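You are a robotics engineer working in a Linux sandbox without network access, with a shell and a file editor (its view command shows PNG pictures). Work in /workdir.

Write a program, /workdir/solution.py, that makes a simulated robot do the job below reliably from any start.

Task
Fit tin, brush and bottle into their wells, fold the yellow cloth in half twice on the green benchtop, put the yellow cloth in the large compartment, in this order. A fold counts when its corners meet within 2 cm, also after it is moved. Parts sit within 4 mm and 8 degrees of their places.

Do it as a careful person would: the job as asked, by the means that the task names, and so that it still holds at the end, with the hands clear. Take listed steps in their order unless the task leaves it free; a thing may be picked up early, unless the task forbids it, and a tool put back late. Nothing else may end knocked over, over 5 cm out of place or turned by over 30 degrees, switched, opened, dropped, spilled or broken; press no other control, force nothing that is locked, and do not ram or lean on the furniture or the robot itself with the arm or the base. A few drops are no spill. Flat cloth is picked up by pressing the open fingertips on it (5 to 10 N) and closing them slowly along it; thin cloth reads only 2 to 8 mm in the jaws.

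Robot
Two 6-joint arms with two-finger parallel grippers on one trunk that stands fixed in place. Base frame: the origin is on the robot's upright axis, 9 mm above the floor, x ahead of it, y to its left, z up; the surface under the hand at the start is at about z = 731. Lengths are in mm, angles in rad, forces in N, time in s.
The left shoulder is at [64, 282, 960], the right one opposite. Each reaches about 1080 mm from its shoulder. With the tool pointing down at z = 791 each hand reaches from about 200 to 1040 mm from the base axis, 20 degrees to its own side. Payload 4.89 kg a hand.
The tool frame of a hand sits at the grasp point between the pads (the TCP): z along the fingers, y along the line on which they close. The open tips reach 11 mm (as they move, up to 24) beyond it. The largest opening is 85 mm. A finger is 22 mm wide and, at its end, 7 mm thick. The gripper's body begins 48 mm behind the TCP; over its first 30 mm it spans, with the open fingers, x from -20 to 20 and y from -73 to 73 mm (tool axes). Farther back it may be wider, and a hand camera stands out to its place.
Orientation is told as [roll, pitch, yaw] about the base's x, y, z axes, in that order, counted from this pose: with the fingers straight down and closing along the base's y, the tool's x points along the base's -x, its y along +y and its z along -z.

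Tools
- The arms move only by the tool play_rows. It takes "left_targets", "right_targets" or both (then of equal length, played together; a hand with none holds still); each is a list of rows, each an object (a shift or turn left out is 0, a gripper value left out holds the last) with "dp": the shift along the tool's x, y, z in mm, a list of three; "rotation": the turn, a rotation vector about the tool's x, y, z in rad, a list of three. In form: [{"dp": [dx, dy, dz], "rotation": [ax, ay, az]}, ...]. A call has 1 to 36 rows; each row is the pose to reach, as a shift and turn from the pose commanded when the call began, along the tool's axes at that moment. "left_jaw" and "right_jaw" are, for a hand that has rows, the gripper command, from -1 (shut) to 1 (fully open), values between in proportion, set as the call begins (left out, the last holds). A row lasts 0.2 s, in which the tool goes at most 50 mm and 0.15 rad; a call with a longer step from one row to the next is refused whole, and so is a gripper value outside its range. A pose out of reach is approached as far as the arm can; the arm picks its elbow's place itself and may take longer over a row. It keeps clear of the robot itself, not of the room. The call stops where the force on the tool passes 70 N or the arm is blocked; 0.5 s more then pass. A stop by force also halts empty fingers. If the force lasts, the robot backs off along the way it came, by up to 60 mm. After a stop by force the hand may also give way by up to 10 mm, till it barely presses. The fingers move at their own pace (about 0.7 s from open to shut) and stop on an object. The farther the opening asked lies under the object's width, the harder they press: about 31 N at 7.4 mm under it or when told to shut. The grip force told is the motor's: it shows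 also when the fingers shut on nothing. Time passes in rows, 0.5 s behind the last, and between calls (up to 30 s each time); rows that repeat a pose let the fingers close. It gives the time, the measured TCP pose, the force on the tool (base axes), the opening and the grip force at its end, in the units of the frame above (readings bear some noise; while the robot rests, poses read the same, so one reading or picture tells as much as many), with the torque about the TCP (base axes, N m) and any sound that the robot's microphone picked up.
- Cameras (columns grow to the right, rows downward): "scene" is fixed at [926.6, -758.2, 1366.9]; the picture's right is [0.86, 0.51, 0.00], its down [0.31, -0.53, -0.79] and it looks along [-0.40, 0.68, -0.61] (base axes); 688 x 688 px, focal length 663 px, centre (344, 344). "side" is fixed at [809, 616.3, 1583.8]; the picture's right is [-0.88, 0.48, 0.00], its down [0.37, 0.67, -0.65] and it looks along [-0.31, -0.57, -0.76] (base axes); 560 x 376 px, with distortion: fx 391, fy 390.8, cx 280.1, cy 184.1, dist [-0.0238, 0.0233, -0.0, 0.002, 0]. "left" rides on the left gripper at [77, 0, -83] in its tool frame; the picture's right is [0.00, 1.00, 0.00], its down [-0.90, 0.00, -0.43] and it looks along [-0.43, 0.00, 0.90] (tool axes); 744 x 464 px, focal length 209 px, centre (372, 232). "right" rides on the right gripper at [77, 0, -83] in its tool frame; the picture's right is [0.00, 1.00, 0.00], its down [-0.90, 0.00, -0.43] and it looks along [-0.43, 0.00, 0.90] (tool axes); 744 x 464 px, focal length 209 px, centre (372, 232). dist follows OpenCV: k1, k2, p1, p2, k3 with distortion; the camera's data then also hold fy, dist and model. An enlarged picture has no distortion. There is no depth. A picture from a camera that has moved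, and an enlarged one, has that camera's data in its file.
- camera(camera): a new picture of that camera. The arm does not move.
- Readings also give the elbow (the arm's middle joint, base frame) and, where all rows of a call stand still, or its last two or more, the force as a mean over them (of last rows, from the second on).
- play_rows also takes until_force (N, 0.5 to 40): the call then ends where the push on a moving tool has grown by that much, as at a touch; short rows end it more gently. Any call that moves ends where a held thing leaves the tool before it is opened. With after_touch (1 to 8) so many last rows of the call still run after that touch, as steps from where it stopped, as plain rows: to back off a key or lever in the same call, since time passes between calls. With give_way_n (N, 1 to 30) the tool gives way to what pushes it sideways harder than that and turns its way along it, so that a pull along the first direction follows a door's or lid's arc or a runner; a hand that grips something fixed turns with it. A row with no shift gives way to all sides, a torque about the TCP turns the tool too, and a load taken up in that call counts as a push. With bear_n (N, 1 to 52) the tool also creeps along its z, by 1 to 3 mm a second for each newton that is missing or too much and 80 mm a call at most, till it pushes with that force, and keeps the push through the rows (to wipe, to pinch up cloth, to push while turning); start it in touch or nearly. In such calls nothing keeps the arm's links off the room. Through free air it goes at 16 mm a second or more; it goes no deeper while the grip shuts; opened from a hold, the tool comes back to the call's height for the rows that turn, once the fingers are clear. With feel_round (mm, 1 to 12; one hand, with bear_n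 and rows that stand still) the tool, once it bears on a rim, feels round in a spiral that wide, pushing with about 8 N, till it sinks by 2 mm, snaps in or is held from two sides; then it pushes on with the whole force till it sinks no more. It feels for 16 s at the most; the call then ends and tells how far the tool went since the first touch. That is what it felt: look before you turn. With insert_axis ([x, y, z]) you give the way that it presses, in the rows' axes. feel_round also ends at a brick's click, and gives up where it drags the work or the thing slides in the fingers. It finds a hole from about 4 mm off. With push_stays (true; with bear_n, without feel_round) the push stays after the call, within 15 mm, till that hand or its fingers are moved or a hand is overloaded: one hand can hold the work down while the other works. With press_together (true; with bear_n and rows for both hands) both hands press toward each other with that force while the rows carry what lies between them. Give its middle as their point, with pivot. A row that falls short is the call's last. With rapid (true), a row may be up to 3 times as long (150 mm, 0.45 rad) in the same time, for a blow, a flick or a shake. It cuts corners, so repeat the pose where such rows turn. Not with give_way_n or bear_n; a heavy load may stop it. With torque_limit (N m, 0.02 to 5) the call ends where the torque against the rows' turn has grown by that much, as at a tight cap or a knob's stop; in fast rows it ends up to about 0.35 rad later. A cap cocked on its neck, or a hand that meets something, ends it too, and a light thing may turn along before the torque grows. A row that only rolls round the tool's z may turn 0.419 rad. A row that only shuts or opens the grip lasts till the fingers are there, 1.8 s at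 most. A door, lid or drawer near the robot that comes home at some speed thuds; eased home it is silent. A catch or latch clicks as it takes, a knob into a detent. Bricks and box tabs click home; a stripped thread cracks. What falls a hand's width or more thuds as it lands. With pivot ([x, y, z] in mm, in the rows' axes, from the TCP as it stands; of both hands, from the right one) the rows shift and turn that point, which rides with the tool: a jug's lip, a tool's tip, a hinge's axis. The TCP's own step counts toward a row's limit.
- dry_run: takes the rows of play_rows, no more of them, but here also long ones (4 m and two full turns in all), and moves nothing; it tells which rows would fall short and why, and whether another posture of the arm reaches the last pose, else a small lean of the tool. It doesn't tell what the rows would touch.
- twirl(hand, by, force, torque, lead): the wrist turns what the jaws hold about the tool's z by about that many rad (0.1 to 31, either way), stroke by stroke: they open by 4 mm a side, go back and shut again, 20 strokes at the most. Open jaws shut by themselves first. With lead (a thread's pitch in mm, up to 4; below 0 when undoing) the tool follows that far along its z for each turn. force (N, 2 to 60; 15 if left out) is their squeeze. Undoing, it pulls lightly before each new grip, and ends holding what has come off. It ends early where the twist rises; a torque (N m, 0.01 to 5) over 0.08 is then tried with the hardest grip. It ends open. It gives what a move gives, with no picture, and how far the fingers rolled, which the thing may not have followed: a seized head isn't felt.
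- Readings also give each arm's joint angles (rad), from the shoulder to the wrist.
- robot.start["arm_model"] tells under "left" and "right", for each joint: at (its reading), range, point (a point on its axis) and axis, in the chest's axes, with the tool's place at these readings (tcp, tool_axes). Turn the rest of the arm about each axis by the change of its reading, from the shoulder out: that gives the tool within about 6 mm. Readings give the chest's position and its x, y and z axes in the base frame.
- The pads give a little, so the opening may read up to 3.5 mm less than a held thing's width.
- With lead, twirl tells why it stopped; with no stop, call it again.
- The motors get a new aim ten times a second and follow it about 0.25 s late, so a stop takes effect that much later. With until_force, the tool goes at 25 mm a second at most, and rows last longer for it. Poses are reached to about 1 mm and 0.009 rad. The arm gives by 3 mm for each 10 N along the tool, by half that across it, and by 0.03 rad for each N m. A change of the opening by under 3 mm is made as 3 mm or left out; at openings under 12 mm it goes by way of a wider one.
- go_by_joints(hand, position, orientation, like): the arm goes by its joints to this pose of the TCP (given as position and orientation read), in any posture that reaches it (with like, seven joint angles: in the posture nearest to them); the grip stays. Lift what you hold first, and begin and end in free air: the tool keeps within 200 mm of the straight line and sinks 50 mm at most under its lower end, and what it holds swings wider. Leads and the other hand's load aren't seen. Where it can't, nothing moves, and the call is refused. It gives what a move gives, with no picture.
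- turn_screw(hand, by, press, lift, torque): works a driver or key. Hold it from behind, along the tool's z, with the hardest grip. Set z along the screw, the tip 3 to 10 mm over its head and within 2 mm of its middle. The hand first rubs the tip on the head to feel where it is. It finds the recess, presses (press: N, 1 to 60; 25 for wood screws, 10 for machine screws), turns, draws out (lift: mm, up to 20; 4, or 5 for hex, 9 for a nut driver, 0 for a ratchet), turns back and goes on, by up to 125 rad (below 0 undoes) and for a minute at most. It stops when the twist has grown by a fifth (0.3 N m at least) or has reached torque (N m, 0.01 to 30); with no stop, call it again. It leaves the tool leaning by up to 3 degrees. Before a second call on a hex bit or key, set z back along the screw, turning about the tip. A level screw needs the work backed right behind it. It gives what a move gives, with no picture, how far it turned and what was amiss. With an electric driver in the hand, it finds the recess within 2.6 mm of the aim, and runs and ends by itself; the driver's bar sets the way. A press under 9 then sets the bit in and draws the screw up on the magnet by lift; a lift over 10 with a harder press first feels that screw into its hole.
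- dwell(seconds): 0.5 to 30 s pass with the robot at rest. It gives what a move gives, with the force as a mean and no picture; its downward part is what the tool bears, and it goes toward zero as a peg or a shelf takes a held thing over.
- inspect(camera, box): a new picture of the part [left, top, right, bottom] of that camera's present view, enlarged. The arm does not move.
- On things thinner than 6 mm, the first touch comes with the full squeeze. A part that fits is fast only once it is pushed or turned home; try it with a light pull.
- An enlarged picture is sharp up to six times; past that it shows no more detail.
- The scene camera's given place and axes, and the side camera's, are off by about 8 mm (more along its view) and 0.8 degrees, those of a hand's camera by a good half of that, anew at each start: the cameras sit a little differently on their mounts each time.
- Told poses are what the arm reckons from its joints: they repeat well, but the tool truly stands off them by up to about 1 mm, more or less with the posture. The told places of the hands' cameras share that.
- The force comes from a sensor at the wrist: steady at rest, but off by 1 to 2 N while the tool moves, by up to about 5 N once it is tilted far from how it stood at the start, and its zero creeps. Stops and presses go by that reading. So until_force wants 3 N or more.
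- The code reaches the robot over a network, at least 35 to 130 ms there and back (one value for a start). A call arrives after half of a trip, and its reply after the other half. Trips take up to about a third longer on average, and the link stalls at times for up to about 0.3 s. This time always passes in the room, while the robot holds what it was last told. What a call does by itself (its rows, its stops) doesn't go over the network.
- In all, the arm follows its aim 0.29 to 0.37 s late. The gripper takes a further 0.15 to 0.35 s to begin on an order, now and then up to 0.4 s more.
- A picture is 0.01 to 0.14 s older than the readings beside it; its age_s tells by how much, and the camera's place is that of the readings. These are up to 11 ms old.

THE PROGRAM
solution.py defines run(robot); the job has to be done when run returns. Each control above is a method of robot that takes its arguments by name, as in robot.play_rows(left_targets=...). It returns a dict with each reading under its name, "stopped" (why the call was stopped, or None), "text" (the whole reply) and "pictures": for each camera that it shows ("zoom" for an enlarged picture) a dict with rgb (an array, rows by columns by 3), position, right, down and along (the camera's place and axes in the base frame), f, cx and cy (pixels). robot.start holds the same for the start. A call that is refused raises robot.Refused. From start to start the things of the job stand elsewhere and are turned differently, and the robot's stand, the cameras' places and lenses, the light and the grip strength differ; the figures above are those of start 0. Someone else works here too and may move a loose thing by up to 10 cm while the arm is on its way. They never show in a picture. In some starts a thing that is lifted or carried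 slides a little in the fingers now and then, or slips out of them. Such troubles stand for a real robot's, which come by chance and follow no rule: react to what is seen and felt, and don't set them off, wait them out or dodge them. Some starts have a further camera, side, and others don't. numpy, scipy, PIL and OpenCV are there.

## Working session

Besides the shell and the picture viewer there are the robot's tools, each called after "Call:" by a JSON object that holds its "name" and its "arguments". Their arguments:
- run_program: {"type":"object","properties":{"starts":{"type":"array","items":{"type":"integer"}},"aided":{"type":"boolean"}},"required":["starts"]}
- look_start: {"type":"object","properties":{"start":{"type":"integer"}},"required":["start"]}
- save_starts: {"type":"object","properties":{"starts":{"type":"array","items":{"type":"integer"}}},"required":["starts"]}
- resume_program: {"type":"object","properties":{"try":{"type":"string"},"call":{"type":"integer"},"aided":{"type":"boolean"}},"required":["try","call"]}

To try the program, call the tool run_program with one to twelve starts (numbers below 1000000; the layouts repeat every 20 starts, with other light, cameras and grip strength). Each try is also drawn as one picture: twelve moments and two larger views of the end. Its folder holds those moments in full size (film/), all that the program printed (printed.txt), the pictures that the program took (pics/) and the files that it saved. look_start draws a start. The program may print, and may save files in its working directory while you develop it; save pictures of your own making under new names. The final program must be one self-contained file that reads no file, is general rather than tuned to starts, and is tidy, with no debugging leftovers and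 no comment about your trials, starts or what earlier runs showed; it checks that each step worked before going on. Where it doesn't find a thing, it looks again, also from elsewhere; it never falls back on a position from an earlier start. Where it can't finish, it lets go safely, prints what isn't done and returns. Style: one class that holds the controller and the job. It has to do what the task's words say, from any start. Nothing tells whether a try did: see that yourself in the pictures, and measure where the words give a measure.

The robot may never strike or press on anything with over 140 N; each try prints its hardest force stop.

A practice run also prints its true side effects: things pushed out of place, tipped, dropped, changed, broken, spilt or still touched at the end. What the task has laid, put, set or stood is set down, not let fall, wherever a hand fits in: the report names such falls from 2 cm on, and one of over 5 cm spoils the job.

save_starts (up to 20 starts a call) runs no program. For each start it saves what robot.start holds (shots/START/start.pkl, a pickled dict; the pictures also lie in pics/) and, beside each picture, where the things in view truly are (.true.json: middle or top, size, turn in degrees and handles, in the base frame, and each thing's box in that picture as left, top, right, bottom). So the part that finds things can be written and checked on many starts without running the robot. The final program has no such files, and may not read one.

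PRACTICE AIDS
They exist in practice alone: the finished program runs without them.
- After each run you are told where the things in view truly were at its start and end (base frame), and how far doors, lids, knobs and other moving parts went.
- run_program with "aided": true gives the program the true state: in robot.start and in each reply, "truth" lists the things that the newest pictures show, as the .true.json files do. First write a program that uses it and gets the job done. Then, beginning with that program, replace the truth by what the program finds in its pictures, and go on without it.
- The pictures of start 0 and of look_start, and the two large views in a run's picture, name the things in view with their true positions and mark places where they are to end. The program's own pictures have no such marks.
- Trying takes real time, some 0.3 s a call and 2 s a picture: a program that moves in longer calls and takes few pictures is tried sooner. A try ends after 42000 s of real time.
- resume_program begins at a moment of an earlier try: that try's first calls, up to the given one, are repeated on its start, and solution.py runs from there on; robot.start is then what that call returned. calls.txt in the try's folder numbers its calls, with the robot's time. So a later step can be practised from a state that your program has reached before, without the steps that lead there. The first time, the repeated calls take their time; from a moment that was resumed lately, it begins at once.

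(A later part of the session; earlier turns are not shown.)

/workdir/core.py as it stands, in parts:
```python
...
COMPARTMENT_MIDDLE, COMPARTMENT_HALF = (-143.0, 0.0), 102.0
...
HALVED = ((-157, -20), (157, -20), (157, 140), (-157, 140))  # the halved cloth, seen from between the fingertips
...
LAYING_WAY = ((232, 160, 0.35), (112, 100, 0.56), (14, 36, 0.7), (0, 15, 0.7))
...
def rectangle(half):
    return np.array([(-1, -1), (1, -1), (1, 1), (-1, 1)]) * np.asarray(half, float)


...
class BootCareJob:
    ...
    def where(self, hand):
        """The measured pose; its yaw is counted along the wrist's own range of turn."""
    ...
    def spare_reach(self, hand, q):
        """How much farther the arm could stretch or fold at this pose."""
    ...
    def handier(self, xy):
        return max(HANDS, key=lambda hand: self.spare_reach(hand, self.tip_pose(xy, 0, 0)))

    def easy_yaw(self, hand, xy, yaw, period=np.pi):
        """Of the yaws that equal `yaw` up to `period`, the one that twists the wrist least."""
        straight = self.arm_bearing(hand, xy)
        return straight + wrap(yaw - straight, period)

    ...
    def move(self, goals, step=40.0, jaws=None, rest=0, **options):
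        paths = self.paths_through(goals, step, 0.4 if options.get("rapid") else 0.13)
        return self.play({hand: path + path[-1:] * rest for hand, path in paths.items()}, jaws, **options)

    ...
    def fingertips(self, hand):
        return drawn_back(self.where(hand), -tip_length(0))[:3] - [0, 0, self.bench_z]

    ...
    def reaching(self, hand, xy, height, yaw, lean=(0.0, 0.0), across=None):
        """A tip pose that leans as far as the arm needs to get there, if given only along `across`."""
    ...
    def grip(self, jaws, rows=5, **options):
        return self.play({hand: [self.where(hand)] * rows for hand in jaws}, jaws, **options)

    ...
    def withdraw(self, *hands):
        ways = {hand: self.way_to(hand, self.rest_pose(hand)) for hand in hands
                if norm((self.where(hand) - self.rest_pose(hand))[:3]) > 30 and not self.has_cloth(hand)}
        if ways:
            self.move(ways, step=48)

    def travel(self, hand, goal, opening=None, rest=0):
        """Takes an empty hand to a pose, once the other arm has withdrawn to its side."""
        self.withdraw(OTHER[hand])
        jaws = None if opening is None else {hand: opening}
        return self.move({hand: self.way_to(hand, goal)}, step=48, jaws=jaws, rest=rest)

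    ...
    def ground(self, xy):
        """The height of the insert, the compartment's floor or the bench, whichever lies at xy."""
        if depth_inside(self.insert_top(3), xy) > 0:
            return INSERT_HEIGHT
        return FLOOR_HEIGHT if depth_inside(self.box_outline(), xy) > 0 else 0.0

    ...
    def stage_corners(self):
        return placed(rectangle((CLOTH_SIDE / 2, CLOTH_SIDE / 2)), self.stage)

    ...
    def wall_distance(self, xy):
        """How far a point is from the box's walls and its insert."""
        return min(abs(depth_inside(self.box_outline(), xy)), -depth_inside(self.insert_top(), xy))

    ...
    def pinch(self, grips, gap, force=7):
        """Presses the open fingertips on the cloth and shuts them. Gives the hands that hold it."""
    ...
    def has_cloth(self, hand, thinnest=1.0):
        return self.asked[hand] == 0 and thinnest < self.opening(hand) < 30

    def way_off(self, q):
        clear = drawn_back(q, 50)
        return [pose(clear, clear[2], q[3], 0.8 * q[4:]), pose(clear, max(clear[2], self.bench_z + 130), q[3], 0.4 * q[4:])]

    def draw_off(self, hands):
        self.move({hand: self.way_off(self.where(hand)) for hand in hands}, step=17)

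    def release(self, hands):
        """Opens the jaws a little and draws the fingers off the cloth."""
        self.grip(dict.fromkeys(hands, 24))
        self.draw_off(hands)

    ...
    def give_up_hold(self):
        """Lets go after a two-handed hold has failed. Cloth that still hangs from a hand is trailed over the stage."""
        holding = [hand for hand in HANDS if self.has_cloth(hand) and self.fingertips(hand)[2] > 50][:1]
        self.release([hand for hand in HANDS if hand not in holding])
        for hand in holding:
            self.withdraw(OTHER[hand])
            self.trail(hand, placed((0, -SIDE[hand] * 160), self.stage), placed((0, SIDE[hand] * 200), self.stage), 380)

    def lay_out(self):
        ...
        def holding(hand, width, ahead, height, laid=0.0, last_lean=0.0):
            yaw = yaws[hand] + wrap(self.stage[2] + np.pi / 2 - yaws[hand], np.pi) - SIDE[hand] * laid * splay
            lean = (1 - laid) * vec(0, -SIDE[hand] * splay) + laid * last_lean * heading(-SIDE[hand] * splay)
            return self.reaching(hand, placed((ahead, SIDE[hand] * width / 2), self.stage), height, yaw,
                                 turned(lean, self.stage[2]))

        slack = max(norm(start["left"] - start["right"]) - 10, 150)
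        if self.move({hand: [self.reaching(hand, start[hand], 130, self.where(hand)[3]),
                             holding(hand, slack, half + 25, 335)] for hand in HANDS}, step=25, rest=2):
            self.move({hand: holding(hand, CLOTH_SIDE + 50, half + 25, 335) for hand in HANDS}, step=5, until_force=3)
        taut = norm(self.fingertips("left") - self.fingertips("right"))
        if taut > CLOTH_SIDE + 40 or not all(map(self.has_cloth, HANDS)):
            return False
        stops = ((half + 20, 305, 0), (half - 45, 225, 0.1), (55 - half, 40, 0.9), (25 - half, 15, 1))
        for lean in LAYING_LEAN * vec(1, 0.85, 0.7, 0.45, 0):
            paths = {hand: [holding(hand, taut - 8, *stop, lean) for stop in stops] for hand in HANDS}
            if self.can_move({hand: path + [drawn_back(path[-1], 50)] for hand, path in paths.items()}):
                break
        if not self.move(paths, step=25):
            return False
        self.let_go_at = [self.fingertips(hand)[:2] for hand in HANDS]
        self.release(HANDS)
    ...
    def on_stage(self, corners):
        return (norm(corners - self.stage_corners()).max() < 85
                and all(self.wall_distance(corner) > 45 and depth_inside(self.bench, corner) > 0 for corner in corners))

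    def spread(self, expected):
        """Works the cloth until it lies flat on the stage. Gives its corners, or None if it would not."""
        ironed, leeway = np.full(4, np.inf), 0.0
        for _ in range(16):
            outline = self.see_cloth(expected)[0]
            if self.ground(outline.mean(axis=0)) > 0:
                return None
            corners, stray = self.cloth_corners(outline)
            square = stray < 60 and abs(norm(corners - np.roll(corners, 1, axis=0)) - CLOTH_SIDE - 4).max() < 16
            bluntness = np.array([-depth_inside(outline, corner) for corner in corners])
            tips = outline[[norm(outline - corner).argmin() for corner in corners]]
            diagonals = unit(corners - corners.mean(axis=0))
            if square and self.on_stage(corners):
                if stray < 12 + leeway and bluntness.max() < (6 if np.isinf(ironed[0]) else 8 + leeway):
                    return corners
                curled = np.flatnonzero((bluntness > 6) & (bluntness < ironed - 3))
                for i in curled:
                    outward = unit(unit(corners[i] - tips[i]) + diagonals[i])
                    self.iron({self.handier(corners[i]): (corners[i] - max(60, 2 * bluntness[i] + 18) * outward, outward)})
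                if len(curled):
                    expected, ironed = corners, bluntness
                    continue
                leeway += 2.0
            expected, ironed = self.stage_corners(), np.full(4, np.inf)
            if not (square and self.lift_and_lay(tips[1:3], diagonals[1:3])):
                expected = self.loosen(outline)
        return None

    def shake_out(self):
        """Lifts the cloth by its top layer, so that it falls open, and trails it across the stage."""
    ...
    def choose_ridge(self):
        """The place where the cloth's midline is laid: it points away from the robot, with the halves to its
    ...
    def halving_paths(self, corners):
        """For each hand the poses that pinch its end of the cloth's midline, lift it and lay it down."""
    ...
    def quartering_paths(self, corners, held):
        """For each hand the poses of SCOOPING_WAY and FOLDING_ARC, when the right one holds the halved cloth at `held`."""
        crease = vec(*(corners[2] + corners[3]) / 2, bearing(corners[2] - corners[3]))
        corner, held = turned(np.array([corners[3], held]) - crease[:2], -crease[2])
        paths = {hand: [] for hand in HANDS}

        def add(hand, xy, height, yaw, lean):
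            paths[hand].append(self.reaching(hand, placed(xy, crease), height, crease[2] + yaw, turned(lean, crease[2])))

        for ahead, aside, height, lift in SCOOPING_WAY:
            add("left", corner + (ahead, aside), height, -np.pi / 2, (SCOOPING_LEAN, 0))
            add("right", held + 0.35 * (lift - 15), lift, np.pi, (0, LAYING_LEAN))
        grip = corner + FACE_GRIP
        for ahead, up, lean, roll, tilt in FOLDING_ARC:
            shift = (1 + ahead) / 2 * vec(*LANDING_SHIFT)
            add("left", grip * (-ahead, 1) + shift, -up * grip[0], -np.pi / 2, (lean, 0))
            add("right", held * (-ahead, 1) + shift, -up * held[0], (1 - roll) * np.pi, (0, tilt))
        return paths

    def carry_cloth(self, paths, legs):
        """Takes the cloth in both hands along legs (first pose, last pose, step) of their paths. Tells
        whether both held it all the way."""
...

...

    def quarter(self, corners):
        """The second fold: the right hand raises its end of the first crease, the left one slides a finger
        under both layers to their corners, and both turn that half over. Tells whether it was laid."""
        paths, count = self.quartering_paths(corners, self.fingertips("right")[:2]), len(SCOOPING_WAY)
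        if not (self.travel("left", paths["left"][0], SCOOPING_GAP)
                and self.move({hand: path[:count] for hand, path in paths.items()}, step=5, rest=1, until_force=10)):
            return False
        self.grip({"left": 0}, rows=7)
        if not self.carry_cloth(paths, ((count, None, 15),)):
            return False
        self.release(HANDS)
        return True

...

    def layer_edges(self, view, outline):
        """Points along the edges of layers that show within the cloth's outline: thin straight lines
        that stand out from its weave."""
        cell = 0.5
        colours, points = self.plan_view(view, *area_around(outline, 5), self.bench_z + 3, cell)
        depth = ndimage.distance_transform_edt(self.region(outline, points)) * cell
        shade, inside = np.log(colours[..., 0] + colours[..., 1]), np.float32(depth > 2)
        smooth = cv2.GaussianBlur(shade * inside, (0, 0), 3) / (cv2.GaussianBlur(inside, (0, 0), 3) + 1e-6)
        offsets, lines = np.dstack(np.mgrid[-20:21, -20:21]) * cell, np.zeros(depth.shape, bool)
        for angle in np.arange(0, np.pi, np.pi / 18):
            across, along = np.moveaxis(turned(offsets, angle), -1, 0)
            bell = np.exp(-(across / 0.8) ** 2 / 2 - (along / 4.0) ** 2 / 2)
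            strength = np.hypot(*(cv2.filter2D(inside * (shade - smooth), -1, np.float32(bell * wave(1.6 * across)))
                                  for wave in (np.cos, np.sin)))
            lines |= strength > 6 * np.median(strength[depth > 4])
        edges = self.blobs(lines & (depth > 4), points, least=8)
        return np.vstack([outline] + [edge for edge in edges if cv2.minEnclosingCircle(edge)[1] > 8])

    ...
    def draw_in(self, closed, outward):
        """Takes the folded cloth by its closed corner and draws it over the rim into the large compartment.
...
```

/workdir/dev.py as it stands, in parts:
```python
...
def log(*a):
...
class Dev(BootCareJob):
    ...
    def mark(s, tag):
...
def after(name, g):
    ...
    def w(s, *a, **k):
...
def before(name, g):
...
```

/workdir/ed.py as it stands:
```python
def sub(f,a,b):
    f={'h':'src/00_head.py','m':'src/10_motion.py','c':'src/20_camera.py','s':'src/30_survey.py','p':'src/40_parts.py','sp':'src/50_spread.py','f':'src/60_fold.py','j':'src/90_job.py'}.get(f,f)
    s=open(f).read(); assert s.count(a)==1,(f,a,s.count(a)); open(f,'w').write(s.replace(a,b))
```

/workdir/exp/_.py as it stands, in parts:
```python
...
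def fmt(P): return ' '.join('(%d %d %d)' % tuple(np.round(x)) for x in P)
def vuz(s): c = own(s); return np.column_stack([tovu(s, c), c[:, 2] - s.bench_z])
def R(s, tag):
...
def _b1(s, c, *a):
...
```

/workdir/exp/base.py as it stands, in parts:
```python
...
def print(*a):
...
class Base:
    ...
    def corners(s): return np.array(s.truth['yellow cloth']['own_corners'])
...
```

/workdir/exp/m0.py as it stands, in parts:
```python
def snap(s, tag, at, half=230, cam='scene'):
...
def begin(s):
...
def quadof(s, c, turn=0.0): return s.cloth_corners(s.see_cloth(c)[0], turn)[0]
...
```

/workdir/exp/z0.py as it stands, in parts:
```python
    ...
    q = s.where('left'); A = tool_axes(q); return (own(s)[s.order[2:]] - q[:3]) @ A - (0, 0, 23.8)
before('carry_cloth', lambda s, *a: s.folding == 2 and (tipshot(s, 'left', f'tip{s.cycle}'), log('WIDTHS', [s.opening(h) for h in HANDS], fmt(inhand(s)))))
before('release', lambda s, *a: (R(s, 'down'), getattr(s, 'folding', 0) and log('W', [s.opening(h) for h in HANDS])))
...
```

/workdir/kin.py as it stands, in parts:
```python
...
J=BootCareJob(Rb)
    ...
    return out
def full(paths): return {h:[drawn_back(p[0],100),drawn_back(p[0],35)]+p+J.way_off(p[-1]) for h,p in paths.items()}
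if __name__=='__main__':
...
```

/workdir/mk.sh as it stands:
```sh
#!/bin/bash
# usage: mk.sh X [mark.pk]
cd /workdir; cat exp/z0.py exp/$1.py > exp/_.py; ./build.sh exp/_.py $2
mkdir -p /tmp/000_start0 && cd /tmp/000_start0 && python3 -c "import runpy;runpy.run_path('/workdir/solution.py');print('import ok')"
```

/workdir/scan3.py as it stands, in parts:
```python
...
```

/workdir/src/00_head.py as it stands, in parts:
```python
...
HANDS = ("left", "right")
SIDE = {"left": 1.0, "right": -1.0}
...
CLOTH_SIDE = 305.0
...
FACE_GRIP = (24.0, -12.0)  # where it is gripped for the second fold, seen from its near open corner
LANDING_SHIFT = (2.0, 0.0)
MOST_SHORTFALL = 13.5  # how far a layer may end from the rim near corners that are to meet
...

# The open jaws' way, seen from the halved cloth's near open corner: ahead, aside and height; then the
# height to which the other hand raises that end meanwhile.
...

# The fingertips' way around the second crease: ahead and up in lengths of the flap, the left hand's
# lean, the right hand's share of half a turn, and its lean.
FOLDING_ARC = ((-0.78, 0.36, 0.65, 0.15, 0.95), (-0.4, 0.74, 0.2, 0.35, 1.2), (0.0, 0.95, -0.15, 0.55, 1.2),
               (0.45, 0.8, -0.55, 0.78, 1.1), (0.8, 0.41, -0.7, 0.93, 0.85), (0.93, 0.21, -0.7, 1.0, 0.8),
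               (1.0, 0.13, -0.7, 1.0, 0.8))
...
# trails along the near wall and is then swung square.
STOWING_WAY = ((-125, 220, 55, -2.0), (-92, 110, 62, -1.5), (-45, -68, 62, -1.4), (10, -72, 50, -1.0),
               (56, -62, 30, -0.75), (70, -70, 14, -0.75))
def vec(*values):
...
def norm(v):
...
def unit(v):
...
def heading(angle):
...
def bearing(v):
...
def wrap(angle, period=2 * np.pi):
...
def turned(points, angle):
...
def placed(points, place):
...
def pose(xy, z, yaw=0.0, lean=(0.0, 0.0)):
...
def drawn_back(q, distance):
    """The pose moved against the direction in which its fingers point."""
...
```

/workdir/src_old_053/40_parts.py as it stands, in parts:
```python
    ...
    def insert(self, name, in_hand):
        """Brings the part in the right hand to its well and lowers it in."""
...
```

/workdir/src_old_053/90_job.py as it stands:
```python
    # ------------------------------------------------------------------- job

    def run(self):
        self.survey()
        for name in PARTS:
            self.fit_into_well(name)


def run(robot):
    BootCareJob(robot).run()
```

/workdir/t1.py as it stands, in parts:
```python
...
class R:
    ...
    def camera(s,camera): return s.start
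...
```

View /workdir/view/m.jpg

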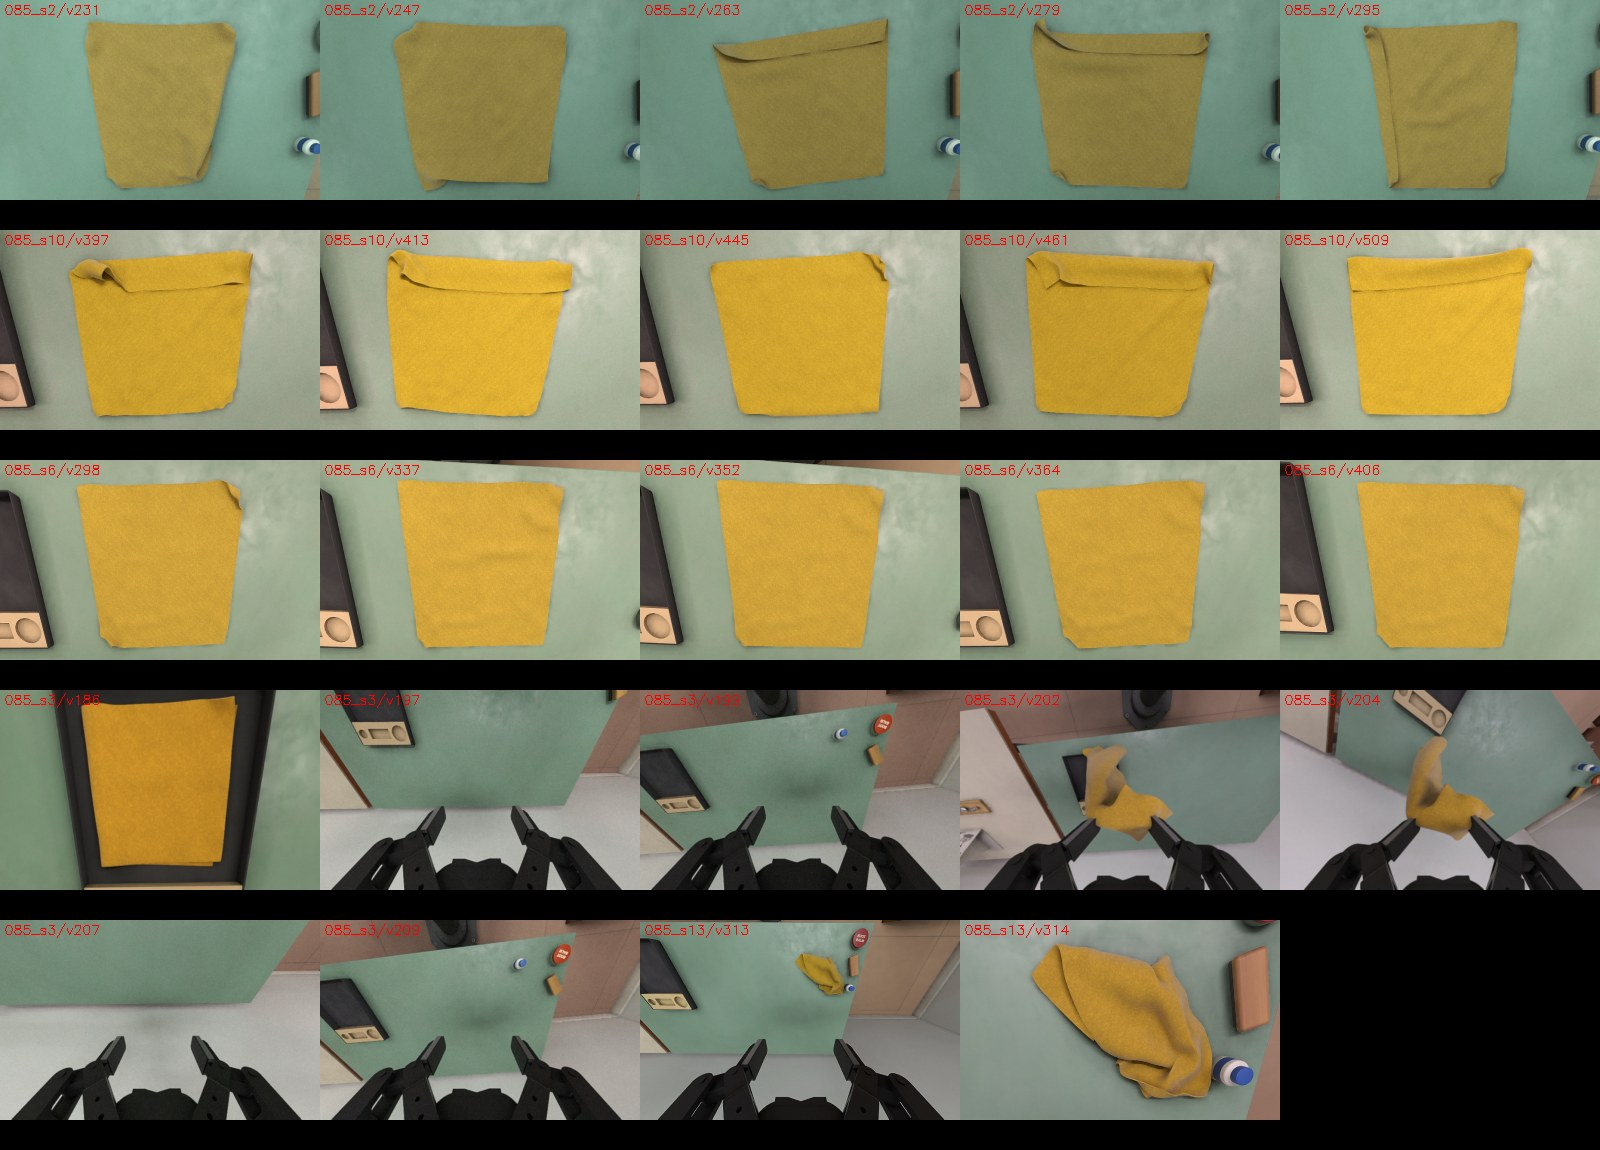

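```bash
cd /workdir && for s in 0 1 2 3 4 5 6 7 8 9 10 13; do echo -n "$s: "; grep -A4 "^WIDTHS" runs/085_start$s/log.txt | grep "^W" | sed 's/, [0-9.]*\].*//;s/WIDTHS \[/| /;s/W \[/>/' | paste -sd' '; done; tac runs/085_start6/log.txt | sed '/^SEE .352/q' | tac | cut -c1-170 | head -30
```

```text
0: | 2.9 >2.3 | 2.3 >2.9
1: | 2.5 >2.5 | 2.5 >2.5 | 2.8 >2.5
2: | 1.6 >1.6
3: | 2.8 >2.8
4: | 2.0 >2.0 | 2.0 >2.0
5: | 2.4 >2.4 | 2.4 >2.4
6: | 2.4 >2.4
7: | 2.9 >2.3 | 2.0 >1.6 | 2.3 >2.3
8: | 2.4 >2.4 | 2.4 >2.9 | 2.9 >2.9
9: | 3.1 >3.1 | 2.5 >2.5
10: | 2.7 >2.7 | 2.7 >2.7
13: | 2.3 >2.3 | 3.1 >2.0 | 2.7 >2.7
SEE [352 860s] (-321 -107 1) (-23 -80 1) (-17 217 1) (-327 204 1) open 0.99 quad [316. 316. 313. 311.] stray 12 [ 2. 12.  4.  6.]
  pinch ['l2:1', 'r1:13'] [0.0, 2.4]
SEE [364 892s] (-301 -121 1) (-20 -74 1) (-10 206 1) (-313 190 1) open 0.98 quad [309. 313. 311. 315.] stray 24 [ 3. 24.  7.  6.]
  iron
  iron
SEE [391 939s] (-287 -132 1) (-2 -90 1) (14 192 1) (-294 180 1) open 0.98 quad [310. 313. 314. 315.] stray 18 [ 3. 18.  7.  7.]
  iron
SEE [406 966s] (-286 -133 1) (2 -96 1) (17 187 1) (-290 180 1) open 0.99 quad [316. 314. 314. 313.] stray 19 [ 2. 19.  6.  6.]
  pinch ['l2:2', 'r1:17'] [1.9, 2.4]
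  lay_out True 266.0
SEE [425 1013s] (-48 -187 3) (-320 -106 13) (-307 172 8) (-4 121 15) open 0.98 quad [300. 315. 312. 316.] stray 20 [20.  2.  3.  2.]
  pinch ['l3:4', 'r0:1'] [1.6, 1.1]
   STOP 432 stopped in row 22 (right hand): the held thing left the tool; the commanded pose is now the measured one
  lay_out False 312.0
   TEXT 434 ['right hand(row 5: joint 3 at its end (1 is at the shoulder); short by 3.0 mm and 0.12']
  trail
SEE [442 1066s] (-235 -25 1) (-112 -14 9) (-204 115 1) (-179 237 20) open 0.41 quad [165. 352. 189. 176.] stray 18 [10. 18.  9. -1.]
  pinch ['l2:80', 'r1:78'] [2.7, 10.0]
  lay_out True 260.0
SEE [461 1113s] (-280 29 1) (-239 -87 1) (-241 157 1) (-102 144 24) open 0.41 quad [159. 374. 228. 187.] stray 47 [-1. 47.  3. 13.]
  pinch ['l3:5', 'r1:83'] [2.4, 2.4]
  lay_out True 310.0
SEE [481 1158s] (-239 -79 2) (-215 -160 1) (-65 68 1) (-338 168 12) open 0.58 quad [ 92. 279. 299. 343.] stray 31 [11. 11. 10. 13.]
  pinch ['l2:1', 'r1:16'] [1.9, 2.7]
  lay_out True 245.0
SEE [500 1207s] (-28 -160 7) (-290 -74 3) (-307 165 8) (-10 149 7) open 0.94 quad [302. 315. 309. 295.] stray 30 [30.  7.  7.  4.]
  iron
  iron
  iron
SEE [539 1282s] (-11 -145 7) (-297 -85 24) (-266 202 8) (33 161 17) open 0.98 quad [309. 315. 310. 314.] stray 19 [19.  2.  1.  4.]
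```

```bash
cd /workdir && sed -n '418,423p' runs/085_start1/calls.txt; sed -n '432,437p' runs/085_start6/calls.txt; grep -rh "TEXT" runs/0[0-4]*/log.txt | grep -i "short" | sed 's/[0-9.]\+/N/g' | sort | uniq -c | sort -rn | head -4 | cut -c1-420
```

```text
418 1118.0 s play_rows
419 1120.4 s play_rows
420 1122.3 s play_rows
421 1128.4 s play_rows
422 1136.4 s play_rows
423 1138.8 s play_rows
432 1035.9 s play_rows
433 1038.1 s play_rows
434 1040.2 s play_rows
435 1046.9 s play_rows
436 1054.9 s play_rows
437 1056.8 s play_rows
     12    TEXT N ['left hand (row N: joint N at its end (N is at the shoulder); short by N mm and N']
     11    TEXT N ["left hand out of reach, approached as far as the arm can: row N (row N: the arm would meet the robot's body; short by N mm and N rad)"]
      5    TEXT N ['right hand(row N: the arm would meet the other arm; short by N mm and N rad; an']
      5    TEXT N ['left hand would fall short: row N, N, N, N, N, N, N, N, N, N, N (row N: joint N at its end (N is at the shoulder); short by N mm and N rad; another posture of the arm reaches the last pose)']
```

```bash
cd /workdir && cat > a13.py <<'E'
import sys,glob,re,numpy as np
def P(l): return [[int(x) for x in p.split()] for p in re.findall(r'\(([^)]*)\)',l)]
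for f in sorted(glob.glob(f'runs/{sys.argv[1]}*/log.txt')):
    n=f.split('/')[1].split('start')[1]; irons=0; out=''
    for l in open(f):
        l=l.strip()
        if l.startswith('SEE'):
            p=np.array(P(l)); c=p[:,:2]-p[:,:2].mean(0); z=p[np.argsort(np.arctan2(c[:,1],c[:,0])),2]; see=(z,re.sub(r'[. ]+',' ',l[l.rfind('['):]))
            if not irons: pre=see
        elif l.startswith('lay_out'): irons=0
        elif l=='iron': irons+=1
        elif l.startswith('MARK flat'): out=f'{n:>2} '+(f'z{pre[0]} b{pre[1]} iron{irons} ' if irons else '')+f'z{see[0]} b{see[1]}'
        elif l.startswith('REL fold1'): p=P(l); print(out,'-> z0',p[3][2],'far',p[1],'z1',p[0][2],'near',p[2])
E
python3 a13.py 085
```

```text
 0 z[10  4  4  1] b[22 2 3 6 ] iron2 z[18  5  4  0] b[5 1 3 1 ] -> z0 0 far [-2, -1, 9] z1 0 near [-2, 4, 1]
 0 z[ 4  0  8 13] b[ 5 4 22 6 ] iron3 z[ 4  0 17 12] b[4 3 8 4 ] -> z0 0 far [-7, -4, 19] z1 5 near [0, -4, 16]
 1 z[10  9  4  1] b[ 5 12 1 3 ] iron1 z[9 4 4 1] b[5 4 1 3 ] -> z0 1 far [5, 3, 10] z1 7 near [3, 4, 1]
 1 z[14 13  1  1] b[5 9 4 6 ] iron1 z[14 10  1  1] b[5 3 4 5 ] -> z0 1 far [-2, 3, 6] z1 5 near [4, 3, 2]
 1 z[ 1 15 10 12] b[ 2 32 3 11 ] iron3 z[ 1 27 10  8] b[2 5 3 4 ] -> z0 1 far [11, 12, 18] z1 1 near [1, 2, 9]
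10 z[1 1 1 5] b[10 5 21 1 ] iron2 z[ 1  1  1 10] b[3 4 7 1 ] -> z0 10 far [-9, -2, 4] z1 1 near [-1, 2, 14]
10 z[ 8 11  3 20] b[ 3 6 1 22 ] iron2 z[ 6 10  3  9] b[3 4 0 4 ] -> z0 1 far [2, 1, 8] z1 1 near [3, 1, 12]
13 z[ 1  2  1 13] b[13 5 6 7 ] iron2 z[1 1 1 8] b[3 7 5 3 ] -> z0 7 far [-4, 3, 4] z1 1 near [-1, -2, 14]
13 z[15  1  1  6] b[44 5 17 13 ] iron3 z[1 1 1 2] b[6 6 6 4 ] -> z0 2 far [-2, 1, 2] z1 2 near [0, 4, 2]
13 z[16  4 21 12] b[13 3 13 5 ] iron2 z[13  4 15 11] b[2 4 4 4 ] -> z0 1 far [-3, -2, 19] z1 1 near [8, 0, 16]
 2 z[ 1 11  1 20] b[ 5 5 2 19 ] iron1 z[ 1 11  1 19] b[4 4 2 4 ] -> z0 6 far [15, 13, 5] z1 1 near [6, -3, 21]
 3 z[12  9 12  1] b[19 3 2 2 ] iron1 z[15 10 12  1] b[1 3 3 1 ] -> z0 1 far [-3, -1, 14] z1 1 near [-5, 4, 1]
 4 z[12 12 11  9] b[ 6 7 -2 22 ] iron2 z[12 11 11 23] b[ 5 7 -2 5 ] -> z0 0 far [13, 16, 19] z1 0 near [8, -9, 24]
 4 z[14  8  0  2] b[ 5 5 4 36 ] iron2 z[11  8  0 27] b[5 5 4 7 ] -> z0 0 far [3, 4, 8] z1 7 near [14, -6, 28]
 5 z[12  1  1  1] b[16 4 8 7 ] iron3 z[13  1  2  1] b[5 5 4 5 ] -> z0 1 far [2, 5, 9] z1 6 near [1, 0, 6]
 5 z[20 14  9  1] b[5 6 2 5 ] -> z0 1 far [16, 15, 8] z1 1 near [4, 2, 2]
 6 z[5 8 1 1] b[ 2 13 2 22 ] iron2 z[5 9 1 1] b[0 4 0 5 ] -> z0 1 far [6, 2, 7] z1 1 near [2, 1, 1]
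 7 z[ 4  1 20  6] b[ 2 3 11 -0 ] iron1 z[4 1 7 4] b[4 3 3 1 ] -> z0 1 far [-9, -3, 11] z1 4 near [-2, 5, 5]
 7 z[9 7 1 9] b[ 3 11 5 5 ] iron1 z[9 9 1 9] b[3 5 6 6 ] -> z0 1 far [-3, -1, 9] z1 8 near [-2, -19, 12]
 7 z[ 5 13 14 13] b[ 9 3 10 5 ] iron2 z[ 7 13  4 12] b[5 1 4 3 ] -> z0 3 far [-4, -1, 10] z1 3 near [-1, -3, 22]
 8 z[19 22  3 17] b[ 9 12 1 14 ] iron3 z[12 16  3 14] b[ 1 1 1 -0 ] -> z0 1 far [3, 2, 11] z1 1 near [6, 3, 17]
 8 z[14  7 14 10] b[19 2 2 1 ] iron1 z[17  7 14 10] b[5 2 1 1 ] -> z0 1 far [-3, -3, 18] z1 1 near [0, 3, 15]
 8 z[ 9 16  1 11] b[ 2 16 3 20 ] iron2 z[ 9 18  1 19] b[2 8 3 5 ] -> z0 1 far [14, 21, 13] z1 1 near [11, -7, 21]
 9 z[ 9 11 14 13] b[ 8 6 10 3 ] iron2 z[11 11 14 13] b[3 3 3 2 ] -> z0 1 far [-9, -4, 15] z1 1 near [2, 0, 16]
 9 z[13  7 13  1] b[14 2 5 7 ] iron2 z[12  7 13  1] b[2 2 5 2 ] -> z0 1 far [-5, -6, 15] z1 4 near [-5, 0, 6]
```

```bash
cd /workdir && python3 - <<'E'
from ed import sub
import re
t=open('src/00_head.py').read()
a=t.index("# The open jaws' way"); b=t.index("# The fingertips' way around")
t=t[:a]+'''# The left jaws' way, seen from the halved cloth's near open corner: ahead, aside and height; then the
# height to which the right hand raises that end meanwhile. Wide open they take the raised hems between
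# them, nearly shut they slide along them to the corner.
SCOOPING_LEAN = 0.8
SCOOPING_WAY = ((0, -75, 50, 15), (10, -75, 30, 85), (56, -75, 30, 85))
SLIDING_WAY = ((42, -75, 27, 85), (37, -55, 16, 65), (34, -19, 15, 32))

'''+t[b:]
a=t.index("STOWING_WAY = "); b=t.index("def vec")
t=t[:a]+'''STOWING_WAY = ((-115, 220, 70, -2.0), (-75, 110, 100, -1.55), (-45, -20, 110, -1.4), (10, -40, 90, -1.05),
               (52, -56, 45, -0.8), (72, -72, 14, -0.8))


'''+t[b:]
open('src/00_head.py','w').write(t)
sub('f','lift in SCOOPING_WAY:','lift in SCOOPING_WAY + SLIDING_WAY:')
sub('f','held + 0.35 * (lift - 15), lift','held + (lift - 15) * vec(0.35, 0.22), lift')
sub('f','''"""For each hand the poses of SCOOPING_WAY and FOLDING_ARC, when the right one holds the halved cloth at `held`."""''','''"""For each hand the poses of the second fold, when the right one holds the halved cloth at `held`."""''')
t=open('src/60_fold.py').read()
a=t.index("    def quarter(self"); b=t.index("    def layer_edges")
t=t[:a]+'''    def scoop(self, paths):
        """Takes both near open corners of the halved cloth into the left hand. Tells whether it has them."""
        def follow(first, last, gap, rest):
            return self.move({hand: path[first:last] for hand, path in paths.items()}, 5, {"left": gap}, rest, until_force=12)

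        if not (self.has_cloth("right") and self.travel("left", paths["left"][0], 80) and follow(0, 3, 80, 0)):
            return False
        follow(3, 4, 14, 2)
        follow(4, 6, 14, 1)
        self.grip({"left": 0})
        return self.has_cloth("left", TWO_LAYERS)

    def quarter(self, corners):
        """The second fold: the right hand holds the near end of the first crease, the left one takes the
        corners beside it, and both turn that half over. Tells whether it was laid."""
        paths = self.quartering_paths(corners, self.fingertips("right")[:2])
        if not (self.scoop(paths) and self.carry_cloth(paths, ((6, None, 15),)) and self.has_cloth("left", TWO_LAYERS)):
            return False
        self.release(HANDS)
        return True

    def pat(self, corners, index):
        """Presses a corner of the folded cloth flat, step by step toward its tip."""
        tip = corners[index]
        outward = unit(unit(tip - corners[[index - 1, index - 3]]).sum(axis=0))
        hand = self.handier(tip)
        poses = [self.reaching(hand, spot, self.ground(spot) + 8, self.easy_yaw(hand, tip, bearing(outward)))
                 for spot in tip - np.outer((42, 22, 6), outward) if self.wall_distance(spot) > 19]
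        if poses:
            self.travel(hand, drawn_back(poses[0], 25), 0)
        for q in poses:
            if self.move({hand: [drawn_back(q, 9), q]}, step=5, until_force=6) or norm((self.where(hand) - q)[:3]) < 5:
                self.grip({hand: 0}, bear_n=15)
            self.move({hand: drawn_back(q, 9)}, step=10)
        self.draw_off([hand])

'''+t[b:]
open('src/60_fold.py','w').write(t)
sub('h','LANDING_SHIFT = (2.0, 0.0)','LANDING_SHIFT = (4.0, 2.0)\nTWO_LAYERS = 2.15  # the jaws stay wider than this on two layers of cloth')
sub('sp','''    def way_off(self, q):
        clear = drawn_back(q, 50)
        return [pose(clear, clear[2], q[3], 0.8 * q[4:]), pose(clear, max(clear[2], self.bench_z + 130), q[3], 0.4 * q[4:])]''','''    def way_off(self, hand):
        """Poses that draw the fingers back and up, straightening the hand where that eases the arm."""
        q = drawn_back(self.where(hand), 50)
        ways = [[pose(q, q[2], q[3], share * q[4:]), pose(q, max(q[2], self.bench_z + 130), q[3], share ** 4 * q[4:])]
                for share in (1.0, 0.8)]
        return max(ways, key=lambda way: min(self.spare_reach(hand, way[-1]), 60))''')
sub('sp','self.way_off(self.where(hand))','self.way_off(hand)')
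sub('sp','holding(hand, slack, half + 25, 335)','holding(hand, slack, half + 95, 335)')
sub('sp','holding(hand, CLOTH_SIDE + 50, half + 25, 335)','holding(hand, CLOTH_SIDE + 50, half + 95, 335)')
sub('sp','stops = ((half + 20, 305, 0), (half - 45, 225, 0.1), (55 - half, 40, 0.9), (25 - half, 15, 1))','stops = ((half + 90, 305, 0), (half + 25, 225, 0.1), (125 - half, 40, 0.9), (25 - half, 15, 1))')
sub('sp','''            square = stray < 60 and abs(norm(corners - np.roll(corners, 1, axis=0)) - CLOTH_SIDE - 4).max() < 16
''','''            misfit = abs(norm(corners - np.roll(corners, 1, axis=0)) - CLOTH_SIDE - 4)
''')
sub('sp','if square and self.on_stage(corners):','if stray < 60 and misfit.max() < 16 and self.on_stage(corners):')
sub('sp','if not (square and self.lift_and_lay','if not (stray < 60 and all(misfit < (20, 80, 16, 80)) and self.lift_and_lay')
sub('exp/z0.py',"before('carry_cloth', lambda s, *a: s.folding == 2 and (","after('scoop', lambda s, *a: (")
sub('kin.py',"J.way_off(p[-1])","[drawn_back(p[-1],50)*vec(1,1,1,1,.8,.8)]")
E
cat src/*.py > core.py; python3 scan3.py | grep F1 | sort | uniq | head -20
cat > /tmp/t.py <<'E'
import sys; sys.path.insert(0,'/workdir')
from scan import *
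splay=np.pi/4; half=CLOTH_SIDE/2
for st in [(670,27,.07),(664,29,-.23),(663,196,.23),(743,71,-.26),(700,60,0),(666,219,.26)]:
    J.stage=vec(*st)
    def holding(hand, width, ahead, height, laid=0.0, last_lean=0.7):
        y=J.stage[2]+SIDE[hand]*0.8
        yaw = y + wrap(J.stage[2] + np.pi / 2 - y, np.pi) - SIDE[hand] * laid * splay
        lean = (1 - laid) * vec(0, -SIDE[hand] * splay) + laid * last_lean * heading(-SIDE[hand] * splay)
        return J.reaching(hand, placed((ahead, SIDE[hand] * width / 2), J.stage), height, yaw, turned(lean, J.stage[2]))
    for d in (25,95):
        print(st,d,[(holding(h,w,half+d,335)[4:].round(2),round(J.spare_reach(h,holding(h,w,half+d,335)))) for h in HANDS for w in (150,)])
E
python3 /tmp/t.py
```

```text
      F1   | F2 arm=31 rl=18 2.0:knuck-fing
      F1   | F2 arm=31 sl=37 rl=22 2.0:knuck-fing
      F1 arm=28 rl=19 jr=17 9.0:cam-cam | F2 arm=31 rl=18 rr=27 jr=23 2.0:knuck-fing
      F1 arm=35 rl=25 jr=16 9.0:cam-cam | F2 arm=31 rl=12 jr=22 2.0:knuck-fing
      F1 arm=50 rl=27 jr=29 9.0:cam-cam | F2 arm=31 rl=7 2.0:knuck-fing
      F1 arm=52 rl=24 9.0:cam-cam | F2 arm=31 rl=8 2.0:knuck-fing
      F1 rl=25  | F2 arm=31 rl=4 2.0:knuck-fing
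      F1 rl=26  | F2 arm=31 rl=-3 2.0:knuck-fing
      F1 rl=27  | F2 arm=31 rl=-1 2.0:knuck-fing
      F1 rl=28  | F2 arm=31 rl=-0 2.0:knuck-fing
(670, 27, 0.07) 25 [(array([ 0.05, -0.78]), 77), (array([-0.05,  0.78]), 28)]
(670, 27, 0.07) 95 [(array([ 0.07, -0.79]), 19), (array([0.13, 0.87]), 17)]
(664, 29, -0.23) 25 [(array([-0.11, -0.8 ]), 18), (array([0.18, 0.76]), 124)]
(664, 29, -0.23) 95 [(array([ 0.11, -0.89]), 19), (array([0.18, 0.76]), 64)]
(663, 196, 0.23) 25 [(array([ 0.18, -0.76]), 126), (array([0.08, 0.95]), 17)]
(663, 196, 0.23) 95 [(array([ 0.18, -0.76]), 63), (array([0.63, 1.32]), 0)]
(743, 71, -0.26) 25 [(array([ 0.14, -0.88]), 19), (array([0.2 , 0.76]), 52)]
(743, 71, -0.26) 95 [(array([ 0.42, -0.98]), 17), (array([0.29, 0.8 ]), 18)]
(700, 60, 0) 25 [(array([-0.  , -0.79]), 31), (array([0.  , 0.79]), 15)]
(700, 60, 0) 95 [(array([ 0.17, -0.84]), 16), (array([0.24, 0.89]), 16)]
(666, 219, 0.26) 25 [(array([ 0.2 , -0.76]), 128), (array([0.15, 1.03]), 18)]
(666, 219, 0.26) 95 [(array([ 0.2 , -0.76]), 65), (array([0.59, 1.34]), -21)]
```

```bash
cd /workdir && python3 - <<'E'
from ed import sub
sub('sp','holding(hand, slack, half + 95, 335)','holding(hand, slack, far, 335)')
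sub('sp','holding(hand, CLOTH_SIDE + 50, half + 95, 335)','holding(hand, CLOTH_SIDE + 50, far, 335)')
sub('sp','stops = ((half + 90, 305, 0), (half + 25, 225, 0.1), (125 - half, 40, 0.9), (25 - half, 15, 1))','stops = ((far - 5, 305, 0), (far - 70, 225, 0.1), (far - 275, 40, 0.9), (25 - half, 15, 1))')
sub('sp','''        if self.move({hand: [self.reaching(hand, start[hand], 130,''','''        far = half + next((more for more in (90, 70, 50)
                           if all(norm(holding(hand, slack, half + more, 335)[4:]) < 0.95 for hand in HANDS)), 25)
        if self.move({hand: [self.reaching(hand, start[hand], 130,''')
E
cat exp/m0.py - > exp/h2.py <<'E'
BASE = LAYING_WAY
LAYS = [(BASE, ((4, None, 145),)),
        (((300, 165, .55), (225, 122, .6), (112, 80, .65), (14, 30, .7), (0, 15, .7)), ((4, 5, 12), (5, None, 145))),
        (((300, 165, .55), (200, 115, .6), (60, 45, .7), (0, 15, .7)), ((4, None, 25),)),
        (((310, 175, .55), (190, 165, .6), (80, 100, .65), (10, 36, .7), (0, 15, .7)), ((4, None, 145),)),
        (((310, 160, .55), (220, 135, .6), (125, 95, .65), (40, 45, .7), (0, 15, .7)), ((4, None, 145),))]
def halve(s, c, n):
    global LAYING_WAY
    _b1(s, c); s.withdraw(*HANDS)
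    for j in range(5):
        k = (n + j) % 5; LAYING_WAY, legs = LAYS[k]; paths = s.halving_paths(c)
        if j == 0:
            s.pinch({h: p[0] for h, p in paths.items()}, 44); ok = s.carry_cloth(paths, ((1, 2, 8), (2, 4, 20)))
        else:
            ok = s.move({h: [0.5 * (p[3] + p[-1]) + vec(0, 0, 75, 0, 0, 0), p[3]] for h, p in paths.items()}, 25, rest=4)
        if not (ok and s.carry_cloth(paths, legs)): log('LOST'); return False
        s.robot.camera(camera='left'); p = vuz(s)[s.order]
        log('LAY', k, 'far', (p[1] - p[0]).round(), 'near', (p[2] - p[3]).round(), 'z', p[0, 2].round(), p[3, 2].round(), 'len', norm(p[0] - p[3]).round(), norm(p[1] - p[2]).round())
    s.release(['left']); R(s, 'fold1'); return True
def cyc(s, c, n, cycle):
    if c is None: return
    if not halve(s, c, n): return s.give_up_hold()
    c = quadof(s, placed(HALVED, s.ridge)); log('corners', fmt(np.column_stack([turned(c - s.ridge[:2], -s.ridge[2]), np.zeros(4)])))
    if norm(c - placed(HALVED, s.ridge)).max() > 45: return s.give_up_hold()
    if not s.quarter(c): return s.give_up_hold()
    c = quadof(s, placed(rectangle((80, 80)) + (78, 60), s.ridge))
    if abs(norm(c - np.roll(c, 1, 0)) - 160).max() > 25: return
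    s.pat(c, 2); c = quadof(s, c); snap(s, f'twice{cycle}', vec(*c.mean(0), 0), 140); s.corners = c; s.mark(f'twice{cycle}')
    hold = s.draw_in(c[0], unit(c[0] - c[2])); c = quadof(s, placed(rectangle((80, 80)) + COMPARTMENT_MIDDLE, s.box), 1.5)
    log('INBOX', fmt(np.column_stack([turned(c - s.box[:2], -s.box[2]) - COMPARTMENT_MIDDLE, np.zeros(4)])))
    s.pat(c, 2); c = quadof(s, c, 1.5); snap(s, f'boxed{cycle}', vec(*c.mean(0), 0), 140)
@guarded
def run(s):
    begin(s); s.choose_ridge(); log('ridge', s.ridge, 'stage', s.stage); expected = s.heap; t0 = time.time()
    for cycle in range(6):
        cyc(s, s.spread(expected), START + 2 * cycle, cycle)
        if time.time() - t0 > 2100: break
        s.shake_out(); expected = s.stage_corners()
E
./mk.sh h2; python3 names.py core.py; grep -h INBOX runs/085_*/log.txt -B8 | grep "VARIANT\|INBOX" | paste - - | grep "VARIANT 2" | sed 's/ 0)/)/g'
```

```text
import ok
undefined attrs ['fold_over']
unused methods ['__init__', 'choose_ridge', 'halve', 'quarter', 'pat', 'run']
undefined names ['FOLDS', 'trouble']
unused top ['run']
VARIANT 2	INBOX (80 -87) (80 68) (-83 71) (-77 -91)
VARIANT 2	INBOX (75 -85) (70 76) (-94 73) (-82 -95)
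VARIANT 2	INBOX (77 -86) (85 74) (-76 85) (-85 -78)
VARIANT 2	INBOX (73 -84) (85 69) (-79 79) (-85 -84)
VARIANT 2	INBOX (75 -81) (81 67) (-84 91) (-86 -84)
VARIANT 2	INBOX (74 -86) (88 70) (-80 78) (-81 -84)
VARIANT 2	INBOX (75 -76) (85 74) (-85 82) (-84 -86)
VARIANT 2	INBOX (76 -87) (93 71) (-72 89) (-84 -75)
VARIANT 2	INBOX (88 -98) (103 59) (-77 74) (-84 -79)
VARIANT 2	INBOX (93 -83) (103 71) (-63 88) (-68 -71)
```

```bash
cd /workdir && python3 - <<'E'
from ed import sub
sub('h','(52, -56, 45, -0.8), (72, -72, 14, -0.8))','(52, -53, 45, -0.8), (73, -69, 14, -0.8))')
E
./mk.sh h2
```

```text
import ok
```

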